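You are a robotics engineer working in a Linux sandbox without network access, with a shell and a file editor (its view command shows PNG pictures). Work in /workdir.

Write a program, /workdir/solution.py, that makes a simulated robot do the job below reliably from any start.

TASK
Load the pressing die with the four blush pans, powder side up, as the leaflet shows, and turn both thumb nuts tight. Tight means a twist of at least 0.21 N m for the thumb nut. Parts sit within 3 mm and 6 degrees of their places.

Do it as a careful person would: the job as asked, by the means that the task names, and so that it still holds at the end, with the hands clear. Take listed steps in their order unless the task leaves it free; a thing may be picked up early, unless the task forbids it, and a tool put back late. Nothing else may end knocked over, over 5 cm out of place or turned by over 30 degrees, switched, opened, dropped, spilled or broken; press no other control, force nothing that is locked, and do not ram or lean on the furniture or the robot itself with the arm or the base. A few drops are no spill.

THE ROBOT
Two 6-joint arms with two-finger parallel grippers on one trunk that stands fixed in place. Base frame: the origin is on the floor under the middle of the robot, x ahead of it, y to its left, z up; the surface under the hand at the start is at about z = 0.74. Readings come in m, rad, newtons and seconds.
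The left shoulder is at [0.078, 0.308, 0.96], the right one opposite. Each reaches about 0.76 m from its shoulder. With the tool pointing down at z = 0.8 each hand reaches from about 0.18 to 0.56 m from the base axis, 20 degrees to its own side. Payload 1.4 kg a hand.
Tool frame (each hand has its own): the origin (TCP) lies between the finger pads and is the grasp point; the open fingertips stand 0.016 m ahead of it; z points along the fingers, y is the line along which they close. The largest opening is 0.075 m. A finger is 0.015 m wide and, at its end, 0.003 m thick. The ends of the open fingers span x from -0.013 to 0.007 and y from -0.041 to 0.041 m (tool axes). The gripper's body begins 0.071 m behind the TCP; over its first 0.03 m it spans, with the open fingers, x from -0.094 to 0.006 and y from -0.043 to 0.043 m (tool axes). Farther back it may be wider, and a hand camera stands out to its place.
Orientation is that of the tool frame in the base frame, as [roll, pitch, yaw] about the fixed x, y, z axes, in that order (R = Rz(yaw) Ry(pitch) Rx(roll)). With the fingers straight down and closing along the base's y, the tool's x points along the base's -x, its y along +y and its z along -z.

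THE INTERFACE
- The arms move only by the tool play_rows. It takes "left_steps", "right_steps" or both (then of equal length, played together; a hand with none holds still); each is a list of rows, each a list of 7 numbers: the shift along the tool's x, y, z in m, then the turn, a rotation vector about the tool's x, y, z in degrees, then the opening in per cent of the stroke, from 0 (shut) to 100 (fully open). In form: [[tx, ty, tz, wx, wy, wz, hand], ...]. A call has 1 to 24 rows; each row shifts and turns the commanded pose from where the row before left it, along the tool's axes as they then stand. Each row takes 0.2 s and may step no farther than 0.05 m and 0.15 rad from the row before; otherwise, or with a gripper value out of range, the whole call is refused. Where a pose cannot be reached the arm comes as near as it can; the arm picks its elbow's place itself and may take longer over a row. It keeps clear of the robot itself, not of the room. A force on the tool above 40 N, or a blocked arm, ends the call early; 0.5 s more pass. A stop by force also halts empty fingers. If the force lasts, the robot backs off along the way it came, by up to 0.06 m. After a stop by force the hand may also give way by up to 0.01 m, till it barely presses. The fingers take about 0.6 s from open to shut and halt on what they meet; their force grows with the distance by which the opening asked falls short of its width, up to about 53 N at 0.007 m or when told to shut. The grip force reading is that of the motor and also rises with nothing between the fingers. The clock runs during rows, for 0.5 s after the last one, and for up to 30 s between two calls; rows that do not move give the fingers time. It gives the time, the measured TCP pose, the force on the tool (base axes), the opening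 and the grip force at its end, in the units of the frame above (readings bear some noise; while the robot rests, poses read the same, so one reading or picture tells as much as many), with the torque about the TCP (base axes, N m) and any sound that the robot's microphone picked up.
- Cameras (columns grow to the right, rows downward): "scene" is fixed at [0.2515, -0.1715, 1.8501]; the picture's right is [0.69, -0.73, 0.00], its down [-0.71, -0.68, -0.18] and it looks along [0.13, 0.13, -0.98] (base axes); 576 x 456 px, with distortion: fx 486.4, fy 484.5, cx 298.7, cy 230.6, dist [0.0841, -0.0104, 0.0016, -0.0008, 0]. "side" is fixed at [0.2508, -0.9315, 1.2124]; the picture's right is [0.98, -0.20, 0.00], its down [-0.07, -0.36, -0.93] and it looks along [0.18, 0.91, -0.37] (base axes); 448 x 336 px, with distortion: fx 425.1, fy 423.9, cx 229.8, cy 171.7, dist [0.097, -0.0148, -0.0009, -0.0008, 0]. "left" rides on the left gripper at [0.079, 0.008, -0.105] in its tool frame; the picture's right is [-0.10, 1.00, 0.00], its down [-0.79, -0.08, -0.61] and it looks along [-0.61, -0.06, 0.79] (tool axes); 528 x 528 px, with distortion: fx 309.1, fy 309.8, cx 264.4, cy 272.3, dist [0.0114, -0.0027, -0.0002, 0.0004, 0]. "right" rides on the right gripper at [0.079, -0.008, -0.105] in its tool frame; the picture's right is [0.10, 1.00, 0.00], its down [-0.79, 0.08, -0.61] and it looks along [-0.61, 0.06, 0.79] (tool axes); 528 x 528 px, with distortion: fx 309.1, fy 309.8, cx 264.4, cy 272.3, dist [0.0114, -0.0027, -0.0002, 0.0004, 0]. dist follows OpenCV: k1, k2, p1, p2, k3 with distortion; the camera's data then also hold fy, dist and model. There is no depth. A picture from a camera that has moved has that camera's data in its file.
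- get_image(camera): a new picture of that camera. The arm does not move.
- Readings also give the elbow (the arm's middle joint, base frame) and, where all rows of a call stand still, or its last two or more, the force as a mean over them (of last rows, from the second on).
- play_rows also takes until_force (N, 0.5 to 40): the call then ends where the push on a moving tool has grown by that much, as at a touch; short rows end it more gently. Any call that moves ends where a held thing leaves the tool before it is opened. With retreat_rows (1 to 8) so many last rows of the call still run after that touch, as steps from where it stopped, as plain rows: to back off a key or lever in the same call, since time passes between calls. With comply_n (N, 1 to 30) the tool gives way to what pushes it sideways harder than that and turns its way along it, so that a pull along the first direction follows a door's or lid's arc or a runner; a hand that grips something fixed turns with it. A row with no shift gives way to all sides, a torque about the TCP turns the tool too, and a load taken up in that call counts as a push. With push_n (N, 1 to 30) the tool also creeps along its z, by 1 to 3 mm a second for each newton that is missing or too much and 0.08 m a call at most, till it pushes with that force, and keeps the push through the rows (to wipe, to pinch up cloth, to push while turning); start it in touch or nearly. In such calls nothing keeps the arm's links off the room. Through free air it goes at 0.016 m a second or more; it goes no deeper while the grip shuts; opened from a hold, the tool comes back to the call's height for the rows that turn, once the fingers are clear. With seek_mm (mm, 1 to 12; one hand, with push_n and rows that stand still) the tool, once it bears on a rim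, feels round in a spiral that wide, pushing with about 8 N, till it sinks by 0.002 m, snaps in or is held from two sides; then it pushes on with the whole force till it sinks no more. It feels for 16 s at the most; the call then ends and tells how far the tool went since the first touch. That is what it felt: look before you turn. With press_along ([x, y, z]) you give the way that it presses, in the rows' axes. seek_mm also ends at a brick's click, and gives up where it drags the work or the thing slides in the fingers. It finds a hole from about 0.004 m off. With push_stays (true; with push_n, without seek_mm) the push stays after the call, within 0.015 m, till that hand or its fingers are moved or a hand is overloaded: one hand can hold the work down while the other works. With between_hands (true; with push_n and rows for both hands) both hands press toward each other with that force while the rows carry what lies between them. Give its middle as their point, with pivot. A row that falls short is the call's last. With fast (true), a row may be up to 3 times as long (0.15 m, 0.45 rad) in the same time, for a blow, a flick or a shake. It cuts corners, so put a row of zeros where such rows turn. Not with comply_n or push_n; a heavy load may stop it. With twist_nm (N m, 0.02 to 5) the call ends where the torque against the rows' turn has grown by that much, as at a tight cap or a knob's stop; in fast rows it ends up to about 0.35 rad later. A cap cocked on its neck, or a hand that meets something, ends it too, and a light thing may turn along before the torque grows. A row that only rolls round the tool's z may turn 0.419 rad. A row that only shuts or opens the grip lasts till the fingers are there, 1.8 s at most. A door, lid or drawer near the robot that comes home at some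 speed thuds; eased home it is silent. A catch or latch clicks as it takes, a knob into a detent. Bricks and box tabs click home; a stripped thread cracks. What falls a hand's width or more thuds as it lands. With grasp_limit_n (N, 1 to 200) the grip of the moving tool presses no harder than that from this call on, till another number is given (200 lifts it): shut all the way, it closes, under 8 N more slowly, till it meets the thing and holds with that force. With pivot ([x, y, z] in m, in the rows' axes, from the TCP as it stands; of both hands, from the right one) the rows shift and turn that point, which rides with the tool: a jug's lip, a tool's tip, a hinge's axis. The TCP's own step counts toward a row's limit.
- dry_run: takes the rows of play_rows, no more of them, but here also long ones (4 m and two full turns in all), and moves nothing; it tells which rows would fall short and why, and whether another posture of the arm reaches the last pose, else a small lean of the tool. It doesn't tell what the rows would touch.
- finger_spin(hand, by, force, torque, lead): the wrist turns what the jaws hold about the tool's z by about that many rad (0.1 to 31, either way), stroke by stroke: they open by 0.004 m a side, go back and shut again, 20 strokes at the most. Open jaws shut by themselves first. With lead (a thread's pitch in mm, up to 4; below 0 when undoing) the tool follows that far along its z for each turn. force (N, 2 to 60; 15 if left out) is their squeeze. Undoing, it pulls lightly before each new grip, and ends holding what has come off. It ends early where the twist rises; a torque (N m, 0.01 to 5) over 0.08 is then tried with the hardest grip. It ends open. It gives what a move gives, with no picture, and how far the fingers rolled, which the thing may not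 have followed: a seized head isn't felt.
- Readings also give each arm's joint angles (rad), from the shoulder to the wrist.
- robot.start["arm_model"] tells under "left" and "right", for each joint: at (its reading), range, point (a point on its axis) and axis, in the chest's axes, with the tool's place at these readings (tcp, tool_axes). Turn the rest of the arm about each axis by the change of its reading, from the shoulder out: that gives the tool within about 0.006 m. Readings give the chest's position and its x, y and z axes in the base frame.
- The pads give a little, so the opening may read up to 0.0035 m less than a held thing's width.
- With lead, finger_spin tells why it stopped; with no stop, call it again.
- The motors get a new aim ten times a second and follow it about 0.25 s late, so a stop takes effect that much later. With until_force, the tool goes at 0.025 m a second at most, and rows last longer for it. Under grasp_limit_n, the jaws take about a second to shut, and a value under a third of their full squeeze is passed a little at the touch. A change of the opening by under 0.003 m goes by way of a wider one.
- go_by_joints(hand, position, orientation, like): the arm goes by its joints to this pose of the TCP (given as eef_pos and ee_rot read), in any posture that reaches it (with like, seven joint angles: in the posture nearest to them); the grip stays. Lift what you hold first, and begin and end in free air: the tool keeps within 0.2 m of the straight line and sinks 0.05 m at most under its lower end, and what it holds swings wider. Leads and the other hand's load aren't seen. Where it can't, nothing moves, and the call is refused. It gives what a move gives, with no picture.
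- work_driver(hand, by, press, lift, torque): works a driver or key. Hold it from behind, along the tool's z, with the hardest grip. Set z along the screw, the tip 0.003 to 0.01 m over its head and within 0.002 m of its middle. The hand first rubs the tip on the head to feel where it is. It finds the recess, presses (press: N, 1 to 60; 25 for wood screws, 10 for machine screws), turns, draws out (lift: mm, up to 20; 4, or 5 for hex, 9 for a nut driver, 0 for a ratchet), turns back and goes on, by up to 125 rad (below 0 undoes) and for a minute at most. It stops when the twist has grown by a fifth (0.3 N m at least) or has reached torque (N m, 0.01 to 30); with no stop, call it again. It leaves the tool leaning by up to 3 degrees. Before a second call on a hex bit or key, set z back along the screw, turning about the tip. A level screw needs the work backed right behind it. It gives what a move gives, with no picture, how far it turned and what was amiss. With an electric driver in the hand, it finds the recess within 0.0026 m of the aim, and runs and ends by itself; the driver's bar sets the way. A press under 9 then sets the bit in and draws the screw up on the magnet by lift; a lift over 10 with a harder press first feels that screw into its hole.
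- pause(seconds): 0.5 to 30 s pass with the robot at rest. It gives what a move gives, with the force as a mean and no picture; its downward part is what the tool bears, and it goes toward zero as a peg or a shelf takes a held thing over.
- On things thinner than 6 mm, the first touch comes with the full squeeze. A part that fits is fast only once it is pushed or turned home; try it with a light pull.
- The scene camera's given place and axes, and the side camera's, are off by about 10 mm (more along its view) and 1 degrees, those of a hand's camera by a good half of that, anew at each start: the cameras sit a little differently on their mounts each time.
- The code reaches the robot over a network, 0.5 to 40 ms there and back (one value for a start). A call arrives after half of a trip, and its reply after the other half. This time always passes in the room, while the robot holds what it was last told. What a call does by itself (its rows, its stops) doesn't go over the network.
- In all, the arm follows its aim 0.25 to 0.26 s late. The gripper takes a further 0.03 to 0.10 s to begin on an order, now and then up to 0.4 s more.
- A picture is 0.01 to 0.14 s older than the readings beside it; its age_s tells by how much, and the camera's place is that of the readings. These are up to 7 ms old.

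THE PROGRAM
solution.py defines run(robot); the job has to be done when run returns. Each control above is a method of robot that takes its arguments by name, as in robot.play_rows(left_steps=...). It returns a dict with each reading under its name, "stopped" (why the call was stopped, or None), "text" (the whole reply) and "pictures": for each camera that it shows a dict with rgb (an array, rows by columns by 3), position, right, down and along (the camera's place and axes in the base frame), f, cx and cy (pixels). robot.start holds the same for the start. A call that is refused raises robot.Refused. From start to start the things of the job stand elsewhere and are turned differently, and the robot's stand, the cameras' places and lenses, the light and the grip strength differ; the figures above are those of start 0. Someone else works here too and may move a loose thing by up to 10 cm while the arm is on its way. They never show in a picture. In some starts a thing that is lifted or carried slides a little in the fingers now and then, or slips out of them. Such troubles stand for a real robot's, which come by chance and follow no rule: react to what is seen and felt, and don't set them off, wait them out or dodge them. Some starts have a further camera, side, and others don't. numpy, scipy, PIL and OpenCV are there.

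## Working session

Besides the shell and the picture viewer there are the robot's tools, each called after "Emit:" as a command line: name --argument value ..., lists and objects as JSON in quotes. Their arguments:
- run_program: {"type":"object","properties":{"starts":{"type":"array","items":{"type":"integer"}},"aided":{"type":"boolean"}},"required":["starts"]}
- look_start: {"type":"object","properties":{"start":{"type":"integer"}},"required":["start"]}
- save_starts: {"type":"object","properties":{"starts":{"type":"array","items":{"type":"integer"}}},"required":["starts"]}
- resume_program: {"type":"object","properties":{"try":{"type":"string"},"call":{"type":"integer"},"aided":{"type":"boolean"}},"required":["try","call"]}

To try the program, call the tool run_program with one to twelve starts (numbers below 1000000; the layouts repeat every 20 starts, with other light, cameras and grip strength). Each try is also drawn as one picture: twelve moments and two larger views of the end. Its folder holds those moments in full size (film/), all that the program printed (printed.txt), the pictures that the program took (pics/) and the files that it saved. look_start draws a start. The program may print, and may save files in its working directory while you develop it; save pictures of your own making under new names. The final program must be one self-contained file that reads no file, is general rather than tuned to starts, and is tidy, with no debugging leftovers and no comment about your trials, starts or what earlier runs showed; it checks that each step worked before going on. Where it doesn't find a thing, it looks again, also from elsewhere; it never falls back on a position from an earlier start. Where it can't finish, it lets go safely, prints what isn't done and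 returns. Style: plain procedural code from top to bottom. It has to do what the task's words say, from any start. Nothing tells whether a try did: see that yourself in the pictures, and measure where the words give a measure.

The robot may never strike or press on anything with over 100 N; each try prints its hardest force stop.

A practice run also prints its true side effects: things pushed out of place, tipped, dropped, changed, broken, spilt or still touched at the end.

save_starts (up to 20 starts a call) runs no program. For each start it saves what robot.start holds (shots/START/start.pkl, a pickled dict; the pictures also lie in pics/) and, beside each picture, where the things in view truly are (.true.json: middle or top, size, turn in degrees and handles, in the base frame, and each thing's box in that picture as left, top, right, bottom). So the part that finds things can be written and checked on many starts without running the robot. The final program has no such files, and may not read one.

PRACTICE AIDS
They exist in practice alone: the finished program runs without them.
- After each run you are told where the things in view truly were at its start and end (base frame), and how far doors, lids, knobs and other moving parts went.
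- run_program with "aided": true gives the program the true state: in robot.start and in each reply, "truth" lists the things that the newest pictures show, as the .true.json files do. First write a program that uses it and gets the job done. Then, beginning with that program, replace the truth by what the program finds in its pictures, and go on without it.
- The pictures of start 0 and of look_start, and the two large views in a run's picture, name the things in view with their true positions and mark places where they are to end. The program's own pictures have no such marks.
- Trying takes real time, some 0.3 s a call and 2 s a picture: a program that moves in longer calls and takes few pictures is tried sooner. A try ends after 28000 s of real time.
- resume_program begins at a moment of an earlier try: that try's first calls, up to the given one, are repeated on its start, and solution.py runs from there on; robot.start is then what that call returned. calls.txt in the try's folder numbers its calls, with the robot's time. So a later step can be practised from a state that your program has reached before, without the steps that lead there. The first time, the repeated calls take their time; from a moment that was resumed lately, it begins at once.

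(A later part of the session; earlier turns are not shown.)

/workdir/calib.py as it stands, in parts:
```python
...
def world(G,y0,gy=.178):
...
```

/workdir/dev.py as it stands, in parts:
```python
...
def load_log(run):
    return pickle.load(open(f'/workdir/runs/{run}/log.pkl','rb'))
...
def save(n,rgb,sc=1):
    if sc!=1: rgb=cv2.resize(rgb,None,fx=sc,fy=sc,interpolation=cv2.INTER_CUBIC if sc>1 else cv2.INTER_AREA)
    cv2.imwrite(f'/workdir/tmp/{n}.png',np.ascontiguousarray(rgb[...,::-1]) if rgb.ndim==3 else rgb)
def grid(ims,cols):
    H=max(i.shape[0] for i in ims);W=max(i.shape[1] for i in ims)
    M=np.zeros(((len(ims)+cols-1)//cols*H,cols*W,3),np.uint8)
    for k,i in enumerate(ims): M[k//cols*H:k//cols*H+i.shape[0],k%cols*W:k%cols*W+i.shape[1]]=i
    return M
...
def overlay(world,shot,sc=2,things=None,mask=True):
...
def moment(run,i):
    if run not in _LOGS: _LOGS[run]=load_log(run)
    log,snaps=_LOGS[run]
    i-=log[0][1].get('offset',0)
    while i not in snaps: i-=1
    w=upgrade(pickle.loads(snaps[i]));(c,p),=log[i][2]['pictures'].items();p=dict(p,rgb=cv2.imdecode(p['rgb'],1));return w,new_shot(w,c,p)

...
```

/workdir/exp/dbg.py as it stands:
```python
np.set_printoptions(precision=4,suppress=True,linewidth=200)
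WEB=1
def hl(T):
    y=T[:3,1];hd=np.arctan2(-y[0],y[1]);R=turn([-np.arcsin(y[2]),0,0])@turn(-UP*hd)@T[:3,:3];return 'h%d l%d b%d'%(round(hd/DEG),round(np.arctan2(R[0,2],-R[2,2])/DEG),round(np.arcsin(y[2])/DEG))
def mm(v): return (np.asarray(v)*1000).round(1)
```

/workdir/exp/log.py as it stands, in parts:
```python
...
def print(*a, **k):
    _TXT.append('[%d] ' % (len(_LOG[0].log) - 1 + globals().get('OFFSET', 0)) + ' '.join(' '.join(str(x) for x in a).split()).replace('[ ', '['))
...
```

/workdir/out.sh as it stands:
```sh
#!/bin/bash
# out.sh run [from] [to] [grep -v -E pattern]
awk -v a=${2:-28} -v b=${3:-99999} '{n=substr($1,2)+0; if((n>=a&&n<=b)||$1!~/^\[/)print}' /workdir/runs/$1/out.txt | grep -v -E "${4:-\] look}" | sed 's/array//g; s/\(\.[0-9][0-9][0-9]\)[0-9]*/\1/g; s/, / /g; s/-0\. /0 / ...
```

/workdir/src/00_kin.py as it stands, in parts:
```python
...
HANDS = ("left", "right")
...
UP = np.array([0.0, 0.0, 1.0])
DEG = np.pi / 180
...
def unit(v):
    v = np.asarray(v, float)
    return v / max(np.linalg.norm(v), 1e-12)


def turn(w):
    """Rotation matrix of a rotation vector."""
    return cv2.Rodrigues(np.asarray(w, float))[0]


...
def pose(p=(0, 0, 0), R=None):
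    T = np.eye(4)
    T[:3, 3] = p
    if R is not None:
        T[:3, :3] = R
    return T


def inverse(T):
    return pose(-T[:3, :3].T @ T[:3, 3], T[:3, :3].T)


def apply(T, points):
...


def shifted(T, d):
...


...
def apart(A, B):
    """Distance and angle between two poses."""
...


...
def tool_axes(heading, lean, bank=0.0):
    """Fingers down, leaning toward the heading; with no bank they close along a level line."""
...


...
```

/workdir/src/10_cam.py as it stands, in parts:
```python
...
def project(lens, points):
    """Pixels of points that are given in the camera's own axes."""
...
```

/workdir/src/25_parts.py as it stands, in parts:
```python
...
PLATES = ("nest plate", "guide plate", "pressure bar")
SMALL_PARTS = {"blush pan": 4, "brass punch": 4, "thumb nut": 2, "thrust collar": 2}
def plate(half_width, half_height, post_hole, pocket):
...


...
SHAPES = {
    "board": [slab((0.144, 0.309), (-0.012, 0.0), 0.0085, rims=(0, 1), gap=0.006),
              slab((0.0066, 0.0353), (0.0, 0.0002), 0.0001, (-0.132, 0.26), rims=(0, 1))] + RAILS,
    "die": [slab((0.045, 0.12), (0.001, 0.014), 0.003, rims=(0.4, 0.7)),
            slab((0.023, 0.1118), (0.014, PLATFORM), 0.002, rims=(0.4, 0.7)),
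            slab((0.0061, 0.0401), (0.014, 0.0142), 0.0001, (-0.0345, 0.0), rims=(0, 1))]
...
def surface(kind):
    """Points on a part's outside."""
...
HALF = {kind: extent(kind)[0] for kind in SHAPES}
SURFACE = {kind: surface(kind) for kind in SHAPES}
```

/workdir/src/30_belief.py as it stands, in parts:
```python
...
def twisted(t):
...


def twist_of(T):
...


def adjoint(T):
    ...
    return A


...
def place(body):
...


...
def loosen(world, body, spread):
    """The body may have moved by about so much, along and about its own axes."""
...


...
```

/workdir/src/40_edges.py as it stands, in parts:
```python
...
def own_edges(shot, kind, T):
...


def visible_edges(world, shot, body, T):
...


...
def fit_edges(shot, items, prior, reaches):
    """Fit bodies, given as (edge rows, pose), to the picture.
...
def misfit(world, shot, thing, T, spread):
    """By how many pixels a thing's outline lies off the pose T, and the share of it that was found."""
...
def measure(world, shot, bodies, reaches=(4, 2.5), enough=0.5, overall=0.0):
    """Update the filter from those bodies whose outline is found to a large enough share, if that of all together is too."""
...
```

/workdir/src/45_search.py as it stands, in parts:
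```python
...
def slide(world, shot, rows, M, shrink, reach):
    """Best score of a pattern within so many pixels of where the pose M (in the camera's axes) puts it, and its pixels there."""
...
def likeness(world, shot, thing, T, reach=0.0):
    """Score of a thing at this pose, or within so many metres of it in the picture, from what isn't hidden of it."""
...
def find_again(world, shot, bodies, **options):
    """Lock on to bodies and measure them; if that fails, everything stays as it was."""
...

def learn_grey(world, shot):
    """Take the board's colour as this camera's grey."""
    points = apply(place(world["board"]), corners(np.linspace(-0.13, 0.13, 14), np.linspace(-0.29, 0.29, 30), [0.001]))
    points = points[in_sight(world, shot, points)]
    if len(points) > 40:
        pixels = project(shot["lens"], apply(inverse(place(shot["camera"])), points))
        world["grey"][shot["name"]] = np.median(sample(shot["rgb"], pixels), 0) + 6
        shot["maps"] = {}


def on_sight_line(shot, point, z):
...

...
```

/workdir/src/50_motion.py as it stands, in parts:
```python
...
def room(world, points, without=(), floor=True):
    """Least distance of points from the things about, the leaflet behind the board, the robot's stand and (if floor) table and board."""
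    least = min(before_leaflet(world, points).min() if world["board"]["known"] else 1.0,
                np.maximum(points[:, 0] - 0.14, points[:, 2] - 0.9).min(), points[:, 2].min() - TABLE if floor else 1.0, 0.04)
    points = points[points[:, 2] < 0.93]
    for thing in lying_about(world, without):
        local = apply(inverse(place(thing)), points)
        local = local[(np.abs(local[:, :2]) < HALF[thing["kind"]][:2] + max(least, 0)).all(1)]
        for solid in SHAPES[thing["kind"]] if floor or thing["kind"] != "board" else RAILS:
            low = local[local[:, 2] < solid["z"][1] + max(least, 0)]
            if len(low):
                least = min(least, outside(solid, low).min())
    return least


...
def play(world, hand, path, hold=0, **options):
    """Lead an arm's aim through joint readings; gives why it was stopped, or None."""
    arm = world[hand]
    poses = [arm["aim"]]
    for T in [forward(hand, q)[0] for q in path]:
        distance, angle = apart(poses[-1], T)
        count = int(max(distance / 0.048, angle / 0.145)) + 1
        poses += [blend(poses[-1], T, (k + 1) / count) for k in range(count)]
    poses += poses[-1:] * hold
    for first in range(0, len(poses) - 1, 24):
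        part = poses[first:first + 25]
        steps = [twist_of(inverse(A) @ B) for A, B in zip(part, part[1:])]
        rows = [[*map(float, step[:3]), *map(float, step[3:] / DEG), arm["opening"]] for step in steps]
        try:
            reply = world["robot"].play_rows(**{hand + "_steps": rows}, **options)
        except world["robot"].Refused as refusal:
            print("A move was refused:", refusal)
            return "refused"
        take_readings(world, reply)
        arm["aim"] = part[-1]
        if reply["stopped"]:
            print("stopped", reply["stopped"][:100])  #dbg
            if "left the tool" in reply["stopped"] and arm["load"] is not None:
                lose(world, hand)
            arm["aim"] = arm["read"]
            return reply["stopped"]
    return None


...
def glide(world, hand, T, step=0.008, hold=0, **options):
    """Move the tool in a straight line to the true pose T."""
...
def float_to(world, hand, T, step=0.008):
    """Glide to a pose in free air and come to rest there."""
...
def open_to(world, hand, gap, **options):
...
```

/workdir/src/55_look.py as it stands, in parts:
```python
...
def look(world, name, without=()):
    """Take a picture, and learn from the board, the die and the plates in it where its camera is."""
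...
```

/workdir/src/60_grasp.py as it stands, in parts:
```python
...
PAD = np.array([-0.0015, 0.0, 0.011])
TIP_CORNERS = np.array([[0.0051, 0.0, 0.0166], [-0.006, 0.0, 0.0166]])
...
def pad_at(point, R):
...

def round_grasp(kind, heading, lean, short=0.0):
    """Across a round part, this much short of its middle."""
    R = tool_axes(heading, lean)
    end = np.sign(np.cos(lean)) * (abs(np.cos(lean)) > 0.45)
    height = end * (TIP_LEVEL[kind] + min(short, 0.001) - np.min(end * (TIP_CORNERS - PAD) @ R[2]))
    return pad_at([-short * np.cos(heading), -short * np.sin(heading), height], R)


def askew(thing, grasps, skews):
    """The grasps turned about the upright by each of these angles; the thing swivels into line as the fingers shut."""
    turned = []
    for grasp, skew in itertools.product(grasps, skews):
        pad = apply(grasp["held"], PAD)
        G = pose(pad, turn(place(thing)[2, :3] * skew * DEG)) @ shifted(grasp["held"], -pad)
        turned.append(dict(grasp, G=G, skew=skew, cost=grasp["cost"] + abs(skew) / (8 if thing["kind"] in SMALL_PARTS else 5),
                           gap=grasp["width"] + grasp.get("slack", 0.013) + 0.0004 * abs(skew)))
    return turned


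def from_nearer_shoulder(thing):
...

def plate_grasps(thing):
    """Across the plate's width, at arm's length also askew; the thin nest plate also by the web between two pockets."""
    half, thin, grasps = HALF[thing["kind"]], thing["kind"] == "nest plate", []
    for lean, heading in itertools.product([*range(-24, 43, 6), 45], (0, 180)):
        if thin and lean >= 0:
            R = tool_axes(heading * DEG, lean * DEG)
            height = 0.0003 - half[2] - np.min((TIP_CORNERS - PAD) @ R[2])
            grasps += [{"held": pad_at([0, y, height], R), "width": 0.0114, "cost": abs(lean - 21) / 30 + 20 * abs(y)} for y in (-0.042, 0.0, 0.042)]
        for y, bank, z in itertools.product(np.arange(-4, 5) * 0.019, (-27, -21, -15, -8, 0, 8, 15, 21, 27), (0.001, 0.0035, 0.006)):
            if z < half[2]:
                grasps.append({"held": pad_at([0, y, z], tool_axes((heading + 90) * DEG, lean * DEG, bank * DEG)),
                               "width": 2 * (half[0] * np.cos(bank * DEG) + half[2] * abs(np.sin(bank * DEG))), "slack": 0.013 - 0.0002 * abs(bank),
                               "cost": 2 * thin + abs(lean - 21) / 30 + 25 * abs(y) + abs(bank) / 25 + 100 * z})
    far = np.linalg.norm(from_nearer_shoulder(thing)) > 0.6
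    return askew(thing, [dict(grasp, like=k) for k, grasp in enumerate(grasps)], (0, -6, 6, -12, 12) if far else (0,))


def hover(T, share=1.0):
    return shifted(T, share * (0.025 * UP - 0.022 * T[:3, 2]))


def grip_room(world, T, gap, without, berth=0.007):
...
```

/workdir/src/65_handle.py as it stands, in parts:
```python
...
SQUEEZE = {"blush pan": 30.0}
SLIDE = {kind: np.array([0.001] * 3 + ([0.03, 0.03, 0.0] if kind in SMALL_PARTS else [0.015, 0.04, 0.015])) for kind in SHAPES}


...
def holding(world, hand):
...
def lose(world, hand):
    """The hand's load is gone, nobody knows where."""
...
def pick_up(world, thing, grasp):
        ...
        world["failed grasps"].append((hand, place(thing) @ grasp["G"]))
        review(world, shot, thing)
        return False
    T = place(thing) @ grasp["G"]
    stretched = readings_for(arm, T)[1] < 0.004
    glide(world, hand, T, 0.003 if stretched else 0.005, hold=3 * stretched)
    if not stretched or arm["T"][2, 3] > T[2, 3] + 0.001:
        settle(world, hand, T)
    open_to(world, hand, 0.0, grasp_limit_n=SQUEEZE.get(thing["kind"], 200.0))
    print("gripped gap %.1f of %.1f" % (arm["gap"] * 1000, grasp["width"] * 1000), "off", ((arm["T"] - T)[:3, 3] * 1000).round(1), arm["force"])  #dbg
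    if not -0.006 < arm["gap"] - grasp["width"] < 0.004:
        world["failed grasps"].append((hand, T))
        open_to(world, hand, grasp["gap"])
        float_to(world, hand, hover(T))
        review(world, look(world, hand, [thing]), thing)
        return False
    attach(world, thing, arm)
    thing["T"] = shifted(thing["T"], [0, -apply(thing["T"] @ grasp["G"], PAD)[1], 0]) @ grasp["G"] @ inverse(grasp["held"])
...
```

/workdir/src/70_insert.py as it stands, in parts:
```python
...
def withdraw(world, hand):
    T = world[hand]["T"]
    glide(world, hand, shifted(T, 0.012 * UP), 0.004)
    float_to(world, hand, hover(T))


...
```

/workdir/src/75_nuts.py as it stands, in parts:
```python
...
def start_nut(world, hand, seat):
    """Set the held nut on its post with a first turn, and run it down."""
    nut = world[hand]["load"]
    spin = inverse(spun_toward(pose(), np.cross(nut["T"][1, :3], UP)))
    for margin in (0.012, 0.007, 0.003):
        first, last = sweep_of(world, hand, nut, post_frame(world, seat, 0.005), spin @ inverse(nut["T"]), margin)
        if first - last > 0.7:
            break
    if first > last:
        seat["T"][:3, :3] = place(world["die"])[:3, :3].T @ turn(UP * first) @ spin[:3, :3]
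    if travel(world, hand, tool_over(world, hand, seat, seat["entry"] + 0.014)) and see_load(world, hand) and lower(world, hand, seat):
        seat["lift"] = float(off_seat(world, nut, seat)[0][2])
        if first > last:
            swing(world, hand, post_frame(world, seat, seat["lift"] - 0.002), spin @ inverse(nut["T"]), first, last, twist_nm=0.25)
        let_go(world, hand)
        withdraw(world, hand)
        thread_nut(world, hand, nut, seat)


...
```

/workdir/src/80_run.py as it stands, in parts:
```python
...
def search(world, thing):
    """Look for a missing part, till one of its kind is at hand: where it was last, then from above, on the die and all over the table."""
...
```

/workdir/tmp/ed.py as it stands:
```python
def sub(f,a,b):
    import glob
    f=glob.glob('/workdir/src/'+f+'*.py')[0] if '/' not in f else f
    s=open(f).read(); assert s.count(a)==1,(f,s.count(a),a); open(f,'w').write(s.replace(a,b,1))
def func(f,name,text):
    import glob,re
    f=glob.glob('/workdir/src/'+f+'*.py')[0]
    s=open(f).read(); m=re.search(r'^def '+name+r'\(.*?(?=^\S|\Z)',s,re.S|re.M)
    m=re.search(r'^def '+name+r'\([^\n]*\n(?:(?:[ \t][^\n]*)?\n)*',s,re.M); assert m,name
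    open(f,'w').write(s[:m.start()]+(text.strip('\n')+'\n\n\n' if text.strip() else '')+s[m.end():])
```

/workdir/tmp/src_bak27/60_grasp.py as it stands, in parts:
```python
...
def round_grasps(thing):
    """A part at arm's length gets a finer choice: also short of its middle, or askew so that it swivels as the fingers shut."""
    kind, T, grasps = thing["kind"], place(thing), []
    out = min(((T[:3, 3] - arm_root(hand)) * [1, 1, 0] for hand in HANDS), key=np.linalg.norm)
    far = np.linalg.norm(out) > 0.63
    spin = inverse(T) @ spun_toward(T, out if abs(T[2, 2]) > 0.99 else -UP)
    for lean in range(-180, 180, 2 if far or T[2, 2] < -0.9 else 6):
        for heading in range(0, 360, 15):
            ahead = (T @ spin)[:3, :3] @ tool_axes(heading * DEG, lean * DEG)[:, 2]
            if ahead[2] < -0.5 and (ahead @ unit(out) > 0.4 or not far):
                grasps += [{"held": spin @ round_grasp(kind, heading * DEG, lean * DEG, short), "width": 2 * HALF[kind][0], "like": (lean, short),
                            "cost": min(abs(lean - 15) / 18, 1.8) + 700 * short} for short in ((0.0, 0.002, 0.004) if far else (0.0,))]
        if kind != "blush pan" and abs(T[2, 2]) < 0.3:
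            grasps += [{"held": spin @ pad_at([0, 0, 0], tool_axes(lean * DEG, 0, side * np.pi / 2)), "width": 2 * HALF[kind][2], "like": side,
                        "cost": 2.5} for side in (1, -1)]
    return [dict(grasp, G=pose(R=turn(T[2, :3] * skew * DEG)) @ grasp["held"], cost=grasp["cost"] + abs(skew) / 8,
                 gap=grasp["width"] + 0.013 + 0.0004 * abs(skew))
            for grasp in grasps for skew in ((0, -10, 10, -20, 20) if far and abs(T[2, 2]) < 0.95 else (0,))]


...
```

View /workdir/tmp/a.png

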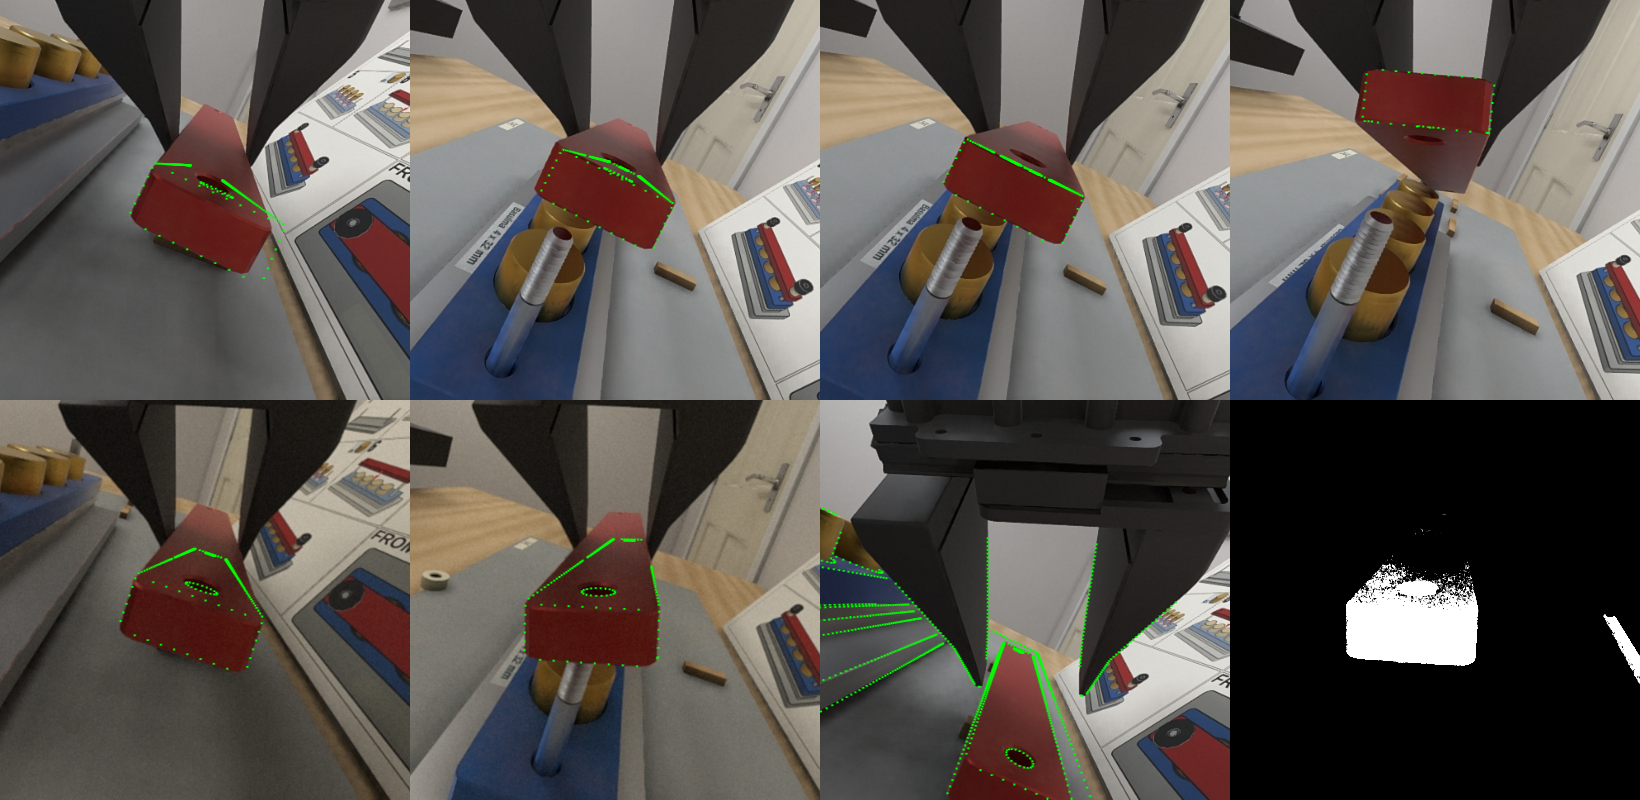

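```bash
cd /workdir && cat > tmp/t_refit.py <<'E'
exec(open('dev.py').read())
def explained(world, shot, kind, T, shrink):
    """How much edge of the picture a pose explains; edges that fall on each other count once."""
    edges, M = own_edges(shot, kind, T), inverse(place(shot["camera"])) @ T
    rows = np.vstack([np.column_stack([edges[:, :3] + s * edges[:, 3:6], edges[:, 3:6], np.tile([1, -1], (len(edges), 1))]) for s in np.linspace(-0.4, 0.4, 5)])
    cells = project(shot["lens"], apply(M, rows[:, :3])) // 5
    rows = rows[np.unique(cells @ [1, 4096], return_index=True)[1]]
    return slide(world, shot, rows, M, shrink, 0)[0]
def refit(world, shot, load):
    arm, T, kind = load["parent"], load["T"], load["kind"]
    flat = T @ pose(R=turn([0, -np.arctan(T[1, 2] / T[1, 0]), 0]))
    fits=[]
    for start in (T, shifted(flat, [0, -flat[1, 3], 0])):
        guesses = [arm["T"] @ pose(PAD, turn([0, pitch, 0])) @ pose(-PAD) @ start @ pose([0, along, 0])
                   for pitch in np.arange(-0.45, 0.46, 0.015) for along in (-0.008, -0.004, 0, 0.004, 0.008)]
        for g in sorted(guesses, key=lambda guess: -explained(world, shot, kind, guess, 4))[:6]:
            for reaches in ((12, 7), (5, 2.5)):
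                rows=visible_edges(world,shot,load,g)
                (tw,),_,_,(share,)=fit_edges(shot,[(rows,g)],np.diag((2*SLIDE[kind])**2),reaches)
                g=g@twisted(tw)
            fits.append((share,explained(world,shot,kind,g,1),inverse(arm['T'])@g))
    return fits
ims=[]
for a in sys.argv[1:]:
    run,i,j=a.split(':');run='028_start'+run if '_' not in run else run
    w0,_=moment(run,int(j));w,sh=moment(run,int(i));h=sh['name'];L=w[h]['load'];L['T']=w0[h]['load']['T'] if w0[h]['load'] is not None else inverse(w[h]['gripped'])@place(w0[L['kind']]);T0=L['T']
    t=time.time();fits=refit(w,sh,L)
    print(a,'before %d %.2f'%(explained(w,sh,L['kind'],place(L),1),misfit(w,sh,L,place(L),SLIDE[L['kind']])[1]),' '.join([('%.2f/%d'%f[:2])[1:] for f in fits]),'%.1fs'%(time.time()-t))
    L['T']=max(fits,key=lambda f:f[1])[2];print('   ',mm(twist_of(pose(-PAD)@L['T']@inverse(T0)@pose(PAD))))
    ims.append(overlay(w,sh,1,things=[L],mask=False)[40:380,90:440][::-1,::-1])
save('a',grid(ims,4))
E
OMP_NUM_THREADS=1 python3 tmp/t_refit.py 60:353:353 60:355:353 60:361:353 60:391:383 97:295:295 97:297:295 60:155:153 91:224:222
```

```text
60:353:353 before 1 0.74 .76/70 .76/72 .76/72 .76/70 .76/71 .75/70 .45/22 .48/25 .46/23 .51/26 .59/40 .53/28 0.8s
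    [ -0.6  -1.    1.6 -29.5  -8.4   0.2]
60:355:353 before -1 0.21 .84/63 .84/64 .84/64 .84/64 .84/64 .84/64 .46/19 .32/7 .48/25 .46/21 .30/6 .41/17 0.7s
    [-0.8 -1.   2.3 -1.9 76.5 12.7]
60:361:353 before -2 0.15 .84/63 .84/62 .84/63 .84/62 .84/63 .84/63 .47/21 .45/20 .48/20 .35/4 .47/18 .15/9 0.7s
    [-0.8 -1.1  2.3  2.4 93.7 14.4]
60:391:383 before 1 0.17 .79/47 .47/16 .79/47 .79/47 .35/4 .74/41 .79/47 .79/48 .79/46 .79/46 .77/39 .77/39 0.7s
    [   1.9    0.8    2.   205.   450.9 -235.3]
97:295:295 before 0 0.46 .71/63 .71/63 .71/63 .54/41 .70/63 .70/64 .66/57 .65/56 .49/26 .66/55 .68/55 .66/55 0.8s
    [  4.4  -0.6  -4.8  -9.  -27.1 -39.2]
97:297:295 before 4 0.28 .44/29 .70/61 .47/30 .71/62 .71/61 .71/60 .71/62 .71/62 .71/62 .71/62 .71/62 .71/62 0.7s
    [   6.2    0.2   -3.1  198.6  -18.3 -202.6]
60:155:153 before 96 0.71 .73/109 .83/158 .74/110 .83/158 .73/107 .73/106 .74/110 .74/109 .83/158 .83/158 .73/107 .74/119 1.2s
    [ 0.5  0.6 -0.3 -0.6  9.4  2. ]
91:224:222 before 108 0.83 .83/148 .83/148 .83/148 .83/148 .83/148 .84/148 .83/148 .83/148 .83/148 .83/148 .83/148 .84/148 1.2s
    [-0.  -0.2  0.   1.5  5.3 -0.4]
```

View /workdir/tmp/a.png

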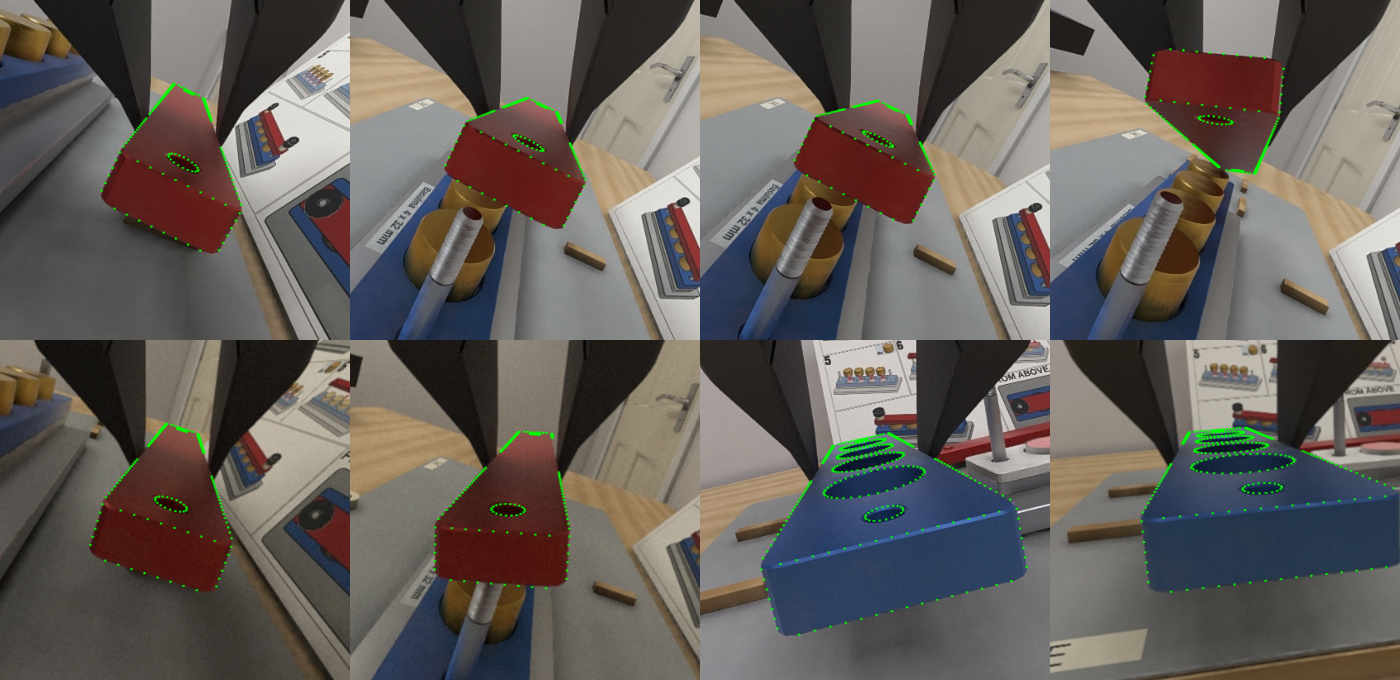

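```bash
cd /workdir && ls -d runs/02[0-8]* | wc -l; ls -d runs/02[0-8]* | sed 's/runs.//;s/start//' | tr '\n' ' '; echo; grep -H -B4 "slipped" runs/0{1,2}*/out.txt | grep -E "slipped|gripped" | sed 's/runs.//;s/.out.txt//' | cut -c1-80 | head -40
```

```text
25
020_44 021_41 022_42 022_44 022_47 023_42 024_42 025_42 025_45 025_46 025_47 026_60 026_61 026_62 026_63 026_66 026_68 026_73 026_78 027_60 027_61 028_60 028_86 028_91 028_97 
019_start44-[172] gripped gap 11.9 of 9.5 off [0.2 -0.4 0.1] [1.1 0.25 3.61] 50.
019_start44:[174] The guide plate slipped from the fingers.
020_start44-[172] gripped gap 7.0 of 9.5 off [0.3 -0.2 -0.6] [-1.02 0.06 -0.03] 
020_start44:[174] The guide plate slipped from the fingers.
022_start47-[171] gripped gap 50.3 of 51.5 off [0.4 -0.5 0. ] [-0.37 -0.18 1.81]
022_start47:[175] The guide plate slipped from the fingers.
026_start63-[254] gripped gap 32.3 of 33.0 off [1.1 -0.2 -0.1] [-0.42 0.12 1.69]
026_start63:[258] The brass punch slipped from the fingers.
026_start63-[504] gripped gap 17.4 of 20.0 off [0.6 -1.3 1.1] [-1.52 1.4 2.08]
026_start63:[508] The thrust collar slipped from the fingers.
028_start91-[73] gripped gap 30.7 of 32.0 off [-0.3 1. 0.5] [-0.13 -0.14 0.76]
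028_start91:[75] The blush pan slipped from the fingers.
028_start91-[197] gripped gap 49.8 of 50.0 off [0.7 0.3 0. ] [0.6 -0.35 -0.14]
028_start91:[199] The guide plate slipped from the fingers.
028_start91-[208] gripped gap 49.8 of 50.0 off [0.2 0.6 -0.5] [-0.72 -0.14 1.55]
028_start91:[212] The guide plate slipped from the fingers.
028_start91-[361] gripped gap 32.3 of 33.0 off [0.2 -0.8 0.6] [-1.52 1.69 1.11]
028_start91:[365] The brass punch slipped from the fingers.
```

```bash
cd /workdir && grep -h "gripped gap" runs/02[5-8]*/out.txt | python3 -c "
import sys,re,numpy as np
R=[]
for l in sys.stdin:
    m=re.search(r'gap ([\d.]+) of ([\d.]+) off \[([^\]]*)\]',l);o=np.array(m[3].split(),float);R.append((np.linalg.norm(o),float(m[1])-float(m[2]),o))
R.sort(key=lambda r:-r[0]);print(len(R))
for r in R[:14]: print('%.1f %.1f'%r[:2],r[2])
print([('%.1f %.1f'%r[:2]) for r in R[14:] if not -6<r[1]<4])
"
cat > tmp/e.py <<'E'
exec(open('tmp/ed.py').read())
sub('50','np.maximum(points[:, 0] - 0.14, points[:, 2] - 0.9).min()','np.maximum(points[:, 0] - 0.18, points[:, 2] - 0.87).min()')
sub('50','''        if reply["stopped"]:
            print("stopped", reply["stopped"][:100])  #dbg
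            if "left the tool" in reply["stopped"] and arm["load"] is not None:
                lose(world, hand)
            arm["aim"] = arm["read"]
            return reply["stopped"]
''','''        stopped = reply["stopped"] or ("out of reach" if "out of reach" in reply["text"] else None)
        if stopped:
            print("stopped", stopped[:100])  #dbg
            if "left the tool" in stopped and arm["load"] is not None:
                lose(world, hand)
            arm["aim"] = arm["read"]
            return stopped
''')
func('60','hover','''
def hover(T, share=1.0):
    return shifted(T, share * (0.025 * way_up(T) - 0.022 * T[:3, 2]))
''')
sub('60','''def round_grasp(kind''','''def way_up(T):
    """Upward, within the plane between the pads."""
    return unit(UP - T[2, 1] * T[:3, 1])


def round_grasp(kind''')
sub('70','''    glide(world, hand, shifted(T, 0.012 * UP), 0.004)
    float_to(world, hand, hover(T))''','''    glide(world, hand, shifted(T, 0.012 * way_up(T)), 0.004)
    float_to(world, hand, hover(T))''')
func('60','plate_grasps','''
def plate_grasps(thing):
    """Across the plate's width, near its middle, at arm's length also askew; the thin nest plate also by the web between two pockets."""
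    half, thin, grasps = HALF[thing["kind"]], thing["kind"] == "nest plate", []
    for lean, heading in itertools.product([*range(-24, 43, 6), 45], (0, 180)):
        R, awkward = tool_axes(heading * DEG, lean * DEG), abs(lean - 21) / 30 + max(lean - 36, 0) / 15
        tips = -np.min((TIP_CORNERS - PAD) @ R[2])
        if thin and lean >= 0:
            grasps += [{"held": pad_at([0, y, tips + 0.0003 - half[2]], R), "width": 0.0114, "cost": awkward + 20 * abs(y)} for y in (-0.042, 0.0, 0.042)]
        for bank, lift in itertools.product(np.array([-27, -21, -15, -8, 0, 8, 15, 21, 27]) * DEG, (0.001, 0.003, 0.0045, 0.006)):
            R = tool_axes((heading + 90) * DEG, lean * DEG, bank)
            bite = tips - lift + half[2] * np.cos(bank) - half[0] * abs(np.sin(bank))
            cost = 2 * thin + awkward + 2.3 * abs(bank) + 100 * lift + 500 * max(0.005 - bite, 0)
            grasps += [{"held": pad_at([0, y, 0] + lift * way_up(R), R), "width": 2 * (half[0] * np.cos(bank) + half[2] * abs(np.sin(bank))),
                        "slack": 0.013 - 0.011 * abs(bank), "cost": cost + 25 * abs(y) + (1500 + 8000 * abs(bank)) * y * y}
                       for y in np.array([0, -10, 10, -20, 20, -35, 35, -55, 55, -76, 76]) / 1000 if bite > 0.0028 and lift < half[2]]
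    far = np.linalg.norm(from_nearer_shoulder(thing)) > 0.6
    return askew(thing, [dict(grasp, like=k) for k, grasp in enumerate(grasps)], (0, -6, 6, -12, 12, -18, 18) if far else (0,))
''')
sub('60','abs(skew) / (8 if thing["kind"] in SMALL_PARTS else 5),','abs(skew) / 8,')
E
python3 tmp/e.py; ./out.sh 028_start86 0 999 'look|found' | grep "pick pressure\|pick guide"; ./out.sh 028_start91 0 999 'look|found' | grep "pick pressure\|pick guide"; ./out.sh 028_start97 0 274 'look|found' | grep "pick guide"; OMP_NUM_THREADS=1 python3 tmp/t_g.py 028_start60:343:bar 028_start97:274:bar 028_start60:145:guide 028_start60:371:bar 028_start60:400:bar
```

```text
263
47.5 -32.0 [-8.  -4.8 46.6]
28.3 -20.0 [-2.  -1.  28.2]
14.2 -32.3 [ 7.3  6.1 10.6]
8.0 -0.9 [2.9 4.3 6.1]
8.0 -2.7 [5.6 0.2 5.7]
6.0 -32.0 [-1.2 -1.4  5.7]
5.3 -0.6 [3.3 3.8 1.5]
3.9 -0.9 [ 0.1 -0.   3.9]
3.2 -1.6 [ 1.6 -0.   2.8]
3.0 -0.8 [-1.6  1.8 -1.8]
2.5 -0.3 [1.5 0.6 1.9]
2.4 -1.3 [-0.2 -0.5 -2.3]
2.4 -0.5 [-1.9  0.1 -1.4]
2.2 -1.3 [ 0.9 -0.6  1.9]
[]
[218] pick guide plate left [.555 .168 .767] h0 l45 b0 cost 4.1
[355] pick pressure bar right [.655 -.01 .765] h90 l45 b-22 cost 7.1
[187] pick guide plate left [.551 .166 .767] h0 l45 b0 cost 3.7
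[201] pick guide plate left [.536 .17 .768] h0 l45 b0 cost 3.3
[214] pick guide plate left [.512 .171 .767] h0 l45 b0 cost 3.6
[234] pick guide plate left [.553 .17 .767] h-1 l30 b8 cost 4.0
[236] pick guide plate left [.512 .17 .768] h-1 l45 b0 cost 3.5
[420] pick pressure bar right [.652 -.013 .766] h90 l24 b-27 cost 6.0
[151] pick guide plate left [.548 .166 .767] h0 l45 b0 cost 3.8
028_start60:343:bar [ 0.653 -0.063] [-0. -0.  1.] right h78 l42 b-22 [-1.6  0.   4.2] c9.5 spare 1.6 [] h90 l42 b-21 6.8s
028_start97:274:bar [ 0.649 -0.013] [-0. -0.  1.] right h90 l42 b-22 [-1.1  0.   2.8] c5.5 spare 10.3 [] h90 l42 b-21 7.4s
028_start60:145:guide [0.551 0.116] [ 0. -0.  1.] left h0 l45 b8 [-0.8 10.   5.9] c6.2 spare 118.9 [] h-90 l45 b8 7.1s
028_start60:371:bar [ 0.648 -0.052] [ 0. -0.  1.] right h82 l45 b-21 [-1.6  0.   4.2] c9.9 spare -1.3 [] h90 l45 b-21 8.9s
028_start60:400:bar [ 0.633 -0.041] [-0. -0.  1.] right h81 l45 b-15 [ -1.2 -10.    4.3] c15.0 spare -2.4 [] h90 l45 b-15 12.7s
```

```bash
cd /workdir && cat > tmp/e.py <<'E'
exec(open('tmp/ed.py').read())
sub('45','''def learn_grey(world, shot):''','''def explained(world, shot, thing, T, shrink):
    """How much edge of the picture a pose explains; edges that fall on each other count once."""
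    edges, M = own_edges(shot, thing["kind"], T), inverse(place(shot["camera"])) @ T
    rows = np.vstack([np.hstack([edges[:, :3] + s * edges[:, 3:6], edges[:, 3:], -edges[:, 6:]]) for s in np.linspace(-0.4, 0.4, 5)])
    cells = project(shot["lens"], apply(M, rows[:, :3])) // 5
    return slide(world, shot, rows[np.unique(cells @ [1, 4096], return_index=True)[1]], M, shrink, 0)[0]


def realign(world, shot, plate, guesses):
    """Move a plate to the best of these poses, fitted to the picture, if that explains it clearly better than its own."""
    fits = []
    for k, T in enumerate([place(plate)] + sorted(guesses, key=lambda T: -explained(world, shot, plate, T, 4))[:10]):
        for reaches in ((12, 7), (5, 2.5))[k == 0:]:
            rows = visible_edges(world, shot, plate, T)
            if len(rows) >= 14:
                T = T @ twisted(fit_edges(shot, [(rows, T)], np.diag(4 * SLIDE[plate["kind"]] ** 2), reaches)[0][0])
        fits.append((explained(world, shot, plate, T, 1), T))
    score, T = max(fits, key=lambda fit: fit[0])
    if score > 1.15 * fits[0][0] + 8:
        print("realign %d > %d" % (score, fits[0][0]), mm(twist_of(inverse(place(plate)) @ T)))  #dbg
        plate["T"] = plate["T"] @ inverse(place(plate)) @ T
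        loosen(world, plate, SLIDE[plate["kind"]])


def learn_grey(world, shot):''')
sub('65','''SLIDE = {kind: np.array([0.001] * 3 + ([0.03, 0.03, 0.0] if kind in SMALL_PARTS else [0.015, 0.04, 0.015])) for kind in SHAPES}
''','')
sub('25','''SURFACE = {kind: surface(kind) for kind in SHAPES}
''','''SURFACE = {kind: surface(kind) for kind in SHAPES}
# A small slide of a part, along and about its own axes.
SLIDE = {kind: np.array([0.001] * 3 + ([0.03, 0.03, 0.0] if kind in SMALL_PARTS else [0.015, 0.04, 0.015])) for kind in SHAPES}
''')
func('65','see_load','''
def slips(plate):
    """Poses to which a held plate can slip: along its length, about the pads, and rolled flat between them."""
    T = plate["T"]
    flat = T @ pose(R=turn([0, -np.arctan(T[1, 2] / T[1, 0]), 0]))
    starts = [T, shifted(flat, [0, -flat[1, 3], 0])] if abs(T[1, 0]) > 0.7 and abs(T[1, 2]) > 0.07 else [T]
    return [place(plate["parent"]) @ pose(PAD, turn([0, pitch, 0])) @ shifted(start, along * np.cross([0, 1, 0], T[:3, 2]) - PAD)
            for start in starts for pitch in np.arange(-0.45, 0.46, 0.015) for along in np.arange(-2, 3) * 0.004]


def see_load(world, hand):
    """Measure how the load lies in the fingers, where it may have slid; False if it is gone."""
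    load = world[hand]["load"]
    if not holding(world, hand):
        return False
    before = load["T"]  #dbg
    shot, slide_by, slot = look(world, hand), SLIDE[load["kind"]], load["slot"]
    if load["kind"] in PLATES:
        realign(world, shot, load, slips(load))
    off, share = misfit(world, shot, load, place(load), slide_by)
    if share > 0.5 and (off < 3 or load["kind"] in PLATES):
        loosen(world, load, slide_by * np.clip(0.5 * off - 0.3, 0.1, 1))
        measure(world, shot, [load], (5, 3, 2.5), 0.4)
    else:
        P, along_pads = world["P"], adjoint(inverse(load["T"]) @ pose(PAD)) * [0.001, 0, 0.001, 0, 0.06, 0]
        for size in (1.5, 4, 8) if load["kind"] in SMALL_PARTS else (1.5,):
            world["P"] = P.copy()
            world["P"][slot, slot] += np.diag(slide_by ** 2) + size ** 2 * along_pads @ along_pads.T
            if find_again(world, shot, [load], enough=max(0.5, min(share, 0.7) - 0.05)):
                break
        else:
            world["P"] = P
    print(" load off %.1f share %.2f" % (off, share), load["match"], mm(twist_of(load["T"] @ inverse(before))), "gap %.1f" % (world[hand]["gap"] * 1000))  #dbg
    return holding(world, hand)
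''')
sub('65','''    open_to(world, hand, 0.0, grasp_limit_n=SQUEEZE.get(thing["kind"], 200.0))
    print("gripped''','''    if apart(arm["T"], T)[0] < 0.009:
        open_to(world, hand, 0.0, grasp_limit_n=SQUEEZE.get(thing["kind"], 200.0))
    print("gripped''')
E
python3 tmp/e.py
cat > tmp/t_load.py <<'E'
# replay realign on every see_load of plates in the given runs
exec(open('dev.py').read())
for run in sys.argv[1:]:
    log,snaps=load_log(run);n=0;t=time.time()
    for i in sorted(snaps):
        w=pickle.loads(snaps[i]);c=list(log[i][2]['pictures'])[0]
        if c in HANDS and w[c]['load'] is not None and w[c]['load']['kind'] in PLATES:
            w,sh=moment(run,i);L=w[c]['load'];T=L['T'];n+=1
            realign(w,sh,L,slips(L))
            if L['T'] is not T: print('   ^',run,i,L['kind'])
    print(run,n,'%.1fs'%((time.time()-t)/n))
E
OMP_NUM_THREADS=1 python3 tmp/t_load.py 028_start86 028_start91 026_start63 026_start66 026_start78 | cut -c1-150
```

```text
realign 72 > 18 [ 0.4  0.4  0.3 -3.  23.1 11.8]
   ^ 028_start86 367 pressure bar
realign 70 > 42 [ 0.4  0.5  0.3 -3.2 20.4 11.5]
   ^ 028_start86 369 pressure bar
028_start86 14 0.7s
realign 59 > 36 [  1.    5.9  -9.4 209.4  -1.6  14.1]
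   ^ 028_start91 227 guide plate
028_start91 49 0.7s
026_start63 46 0.7s
026_start66 34 0.7s
026_start78 17 0.7s
```

```bash
cd /workdir && cat > tmp/e.py <<'E'
exec(open('tmp/ed.py').read())
func('45','explained','''
def explained(world, shot, thing, T, shrink, reach=0):
    """How much edge of the picture a pose explains, and by which shift in pixels; edges that fall on each other count once."""
    edges, M = own_edges(shot, thing["kind"], T), inverse(place(shot["camera"])) @ T
    rows = np.vstack([np.hstack([edges[:, :3] + s * edges[:, 3:6], edges[:, 3:], -edges[:, 6:]]) for s in np.linspace(-0.4, 0.4, 5)])
    cells = project(shot["lens"], apply(M, rows[:, :3])) // 5
    return slide(world, shot, rows[np.unique(cells @ [1, 4096], return_index=True)[1]], M, shrink, reach)


def poses_around(world, shot, plate):
    """The poses about a plate's own, tilted ones too, that explain most of the picture."""
    C, poses = place(shot["camera"]), [place(plate)]
    for scale, shrink in ((1.0, 5), (0.6, 4), (0.35, 3), (0.2, 2)):
        tried = []
        for k, twist in enumerate(world["random"].normal(size=(400, 6)) * scale * [0.006, 0.012, 0.014, 0.14, 0.35, 0.07]):
            T = poses[k % len(poses)] @ twisted(twist * (k >= len(poses)) * (1.0, 0.4)[k % 3 == 0])
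            score, shift = explained(world, shot, plate, T, shrink, 30 * scale)
            tried.append((score, shifted(T, C[:3, :2] @ shift * apply(inverse(C), T[:3, 3])[2] / shot["lens"][0])))
        poses = [T for _, T in sorted(tried, key=lambda entry: -entry[0])[:10]]
    return poses
''')
sub('45','-explained(world, shot, plate, T, 4))','-explained(world, shot, plate, T, 4)[0])')
sub('45','(explained(world, shot, plate, T, 1), T)','(explained(world, shot, plate, T, 1)[0], T)')
E
python3 tmp/e.py
cat > tmp/t_hunt.py <<'E'
exec(open('dev.py').read())
import builtins
rng=np.random.default_rng(0);ims=[]
for a in sys.argv[1:]:
    run,i,kind=a.split(':');run='028_start'+run if '_' not in run else run
    w,sh=moment(run,int(i));L=w[[k for k in PLATES if kind in k][0]];t=time.time()
    print=lambda *a:None
    realign(w,sh,L,poses_around(w,sh,L));realign(w,sh,L,poses_around(w,sh,L));T=L['T'];res=[]
    ims.append(cv2.resize(overlay(w,sh,1,things=[dict(L,known=True)] if not L['known'] else [L],mask=False)[::-1,::-1],None,fx=.75,fy=.75,interpolation=cv2.INTER_AREA))
    s0=explained(w,sh,L,T,1)[0];sh0=misfit(w,sh,L,T,SLIDE[L['kind']])[1];lk=likeness(w,sh,L,T)
    for k in range(5):
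        G=T@twisted(rng.uniform(-1,1,6)*[.008,.015,0,.2,.5,.08]);G[:3,3]=on_sight_line(sh,G[:3,3],G[2,3]-rng.uniform(0,.025));L['T']=G
        realign(w,sh,L,poses_around(w,sh,L));d=apart(L['T'],T);res.append('%.0f/%.2f/%d/%.2f'%(d[0]*1000,d[1],explained(w,sh,L,L['T'],1)[0],misfit(w,sh,L,L['T'],SLIDE[L['kind']])[1]))
    builtins.print(a,sh['name'],T[:3,3],T[:3,2].round(2),'%d %.2f %.2f|'%(s0,sh0,lk),*res,'%.0fs'%((time.time()-t)/7))
save('a',grid(ims,4))
E
OMP_NUM_THREADS=1 python3 tmp/t_hunt.py 97:283:bar 60:400:bar 60:407:bar 60:413:bar 60:417:bar 91:201:guide 91:234:guide 91:214:guide
```

```text
97:283:bar right [0.6559 0.0021 0.7639] [-0.    0.01  1.  ] 86 0.81 1.39| 3/0.03/88/0.84 11/0.44/82/0.85 11/0.04/94/0.92 70/0.40/50/0.63 3/0.03/88/0.83 1s
60:400:bar right [ 0.6339 -0.0448  0.7653] [-0.26 -0.    0.97] 114 0.91 1.54| 0/0.00/114/0.91 0/0.00/114/0.91 0/0.00/114/0.91 0/0.00/114/0.91 0/0.00/114/0.91 2s
60:407:bar left [ 0.6344 -0.0456  0.7655] [-0.28  0.01  0.96] 61 0.93 1.27| 12/0.14/41/0.58 57/0.20/22/0.54 68/0.31/22/0.56 47/0.49/21/0.73 0/0.00/61/0.92 2s
60:413:bar right [ 0.6314 -0.0429  0.7698] [-0.  0.  1.] 32 0.85 1.04| 7/0.25/139/0.94 7/0.25/139/0.94 5/0.24/136/0.93 7/0.25/136/0.94 7/0.26/138/0.93 2s
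60:417:bar right [ 0.6369 -0.0409  0.7643] [-0.27  0.    0.96] 117 0.95 1.27| 1/0.01/113/0.96 4/0.02/113/0.95 1/0.01/116/0.95 21/0.10/86/0.83 48/0.48/63/0.80 2s
91:201:guide left [0.5363 0.17   0.7675] [-0.  0.  1.] 216 0.88 1.50| 1/0.03/221/0.89 1/0.03/220/0.88 1/0.03/220/0.88 1/0.03/221/0.88 1/0.03/221/0.88 3s
91:234:guide left [0.5532 0.1695 0.7675] [ 0.01 -0.    1.  ] 74 0.63 0.74| 42/0.03/69/0.53 1/0.01/74/0.63 1/0.01/75/0.65 0/0.00/74/0.63 0/0.00/74/0.63 3s
91:214:guide left [0.5121 0.1706 0.7673] [-0.  0.  1.] 206 0.85 1.43| 0/0.01/209/0.85 0/0.01/209/0.85 0/0.01/209/0.85 0/0.01/209/0.85 0/0.01/209/0.85 3s
```

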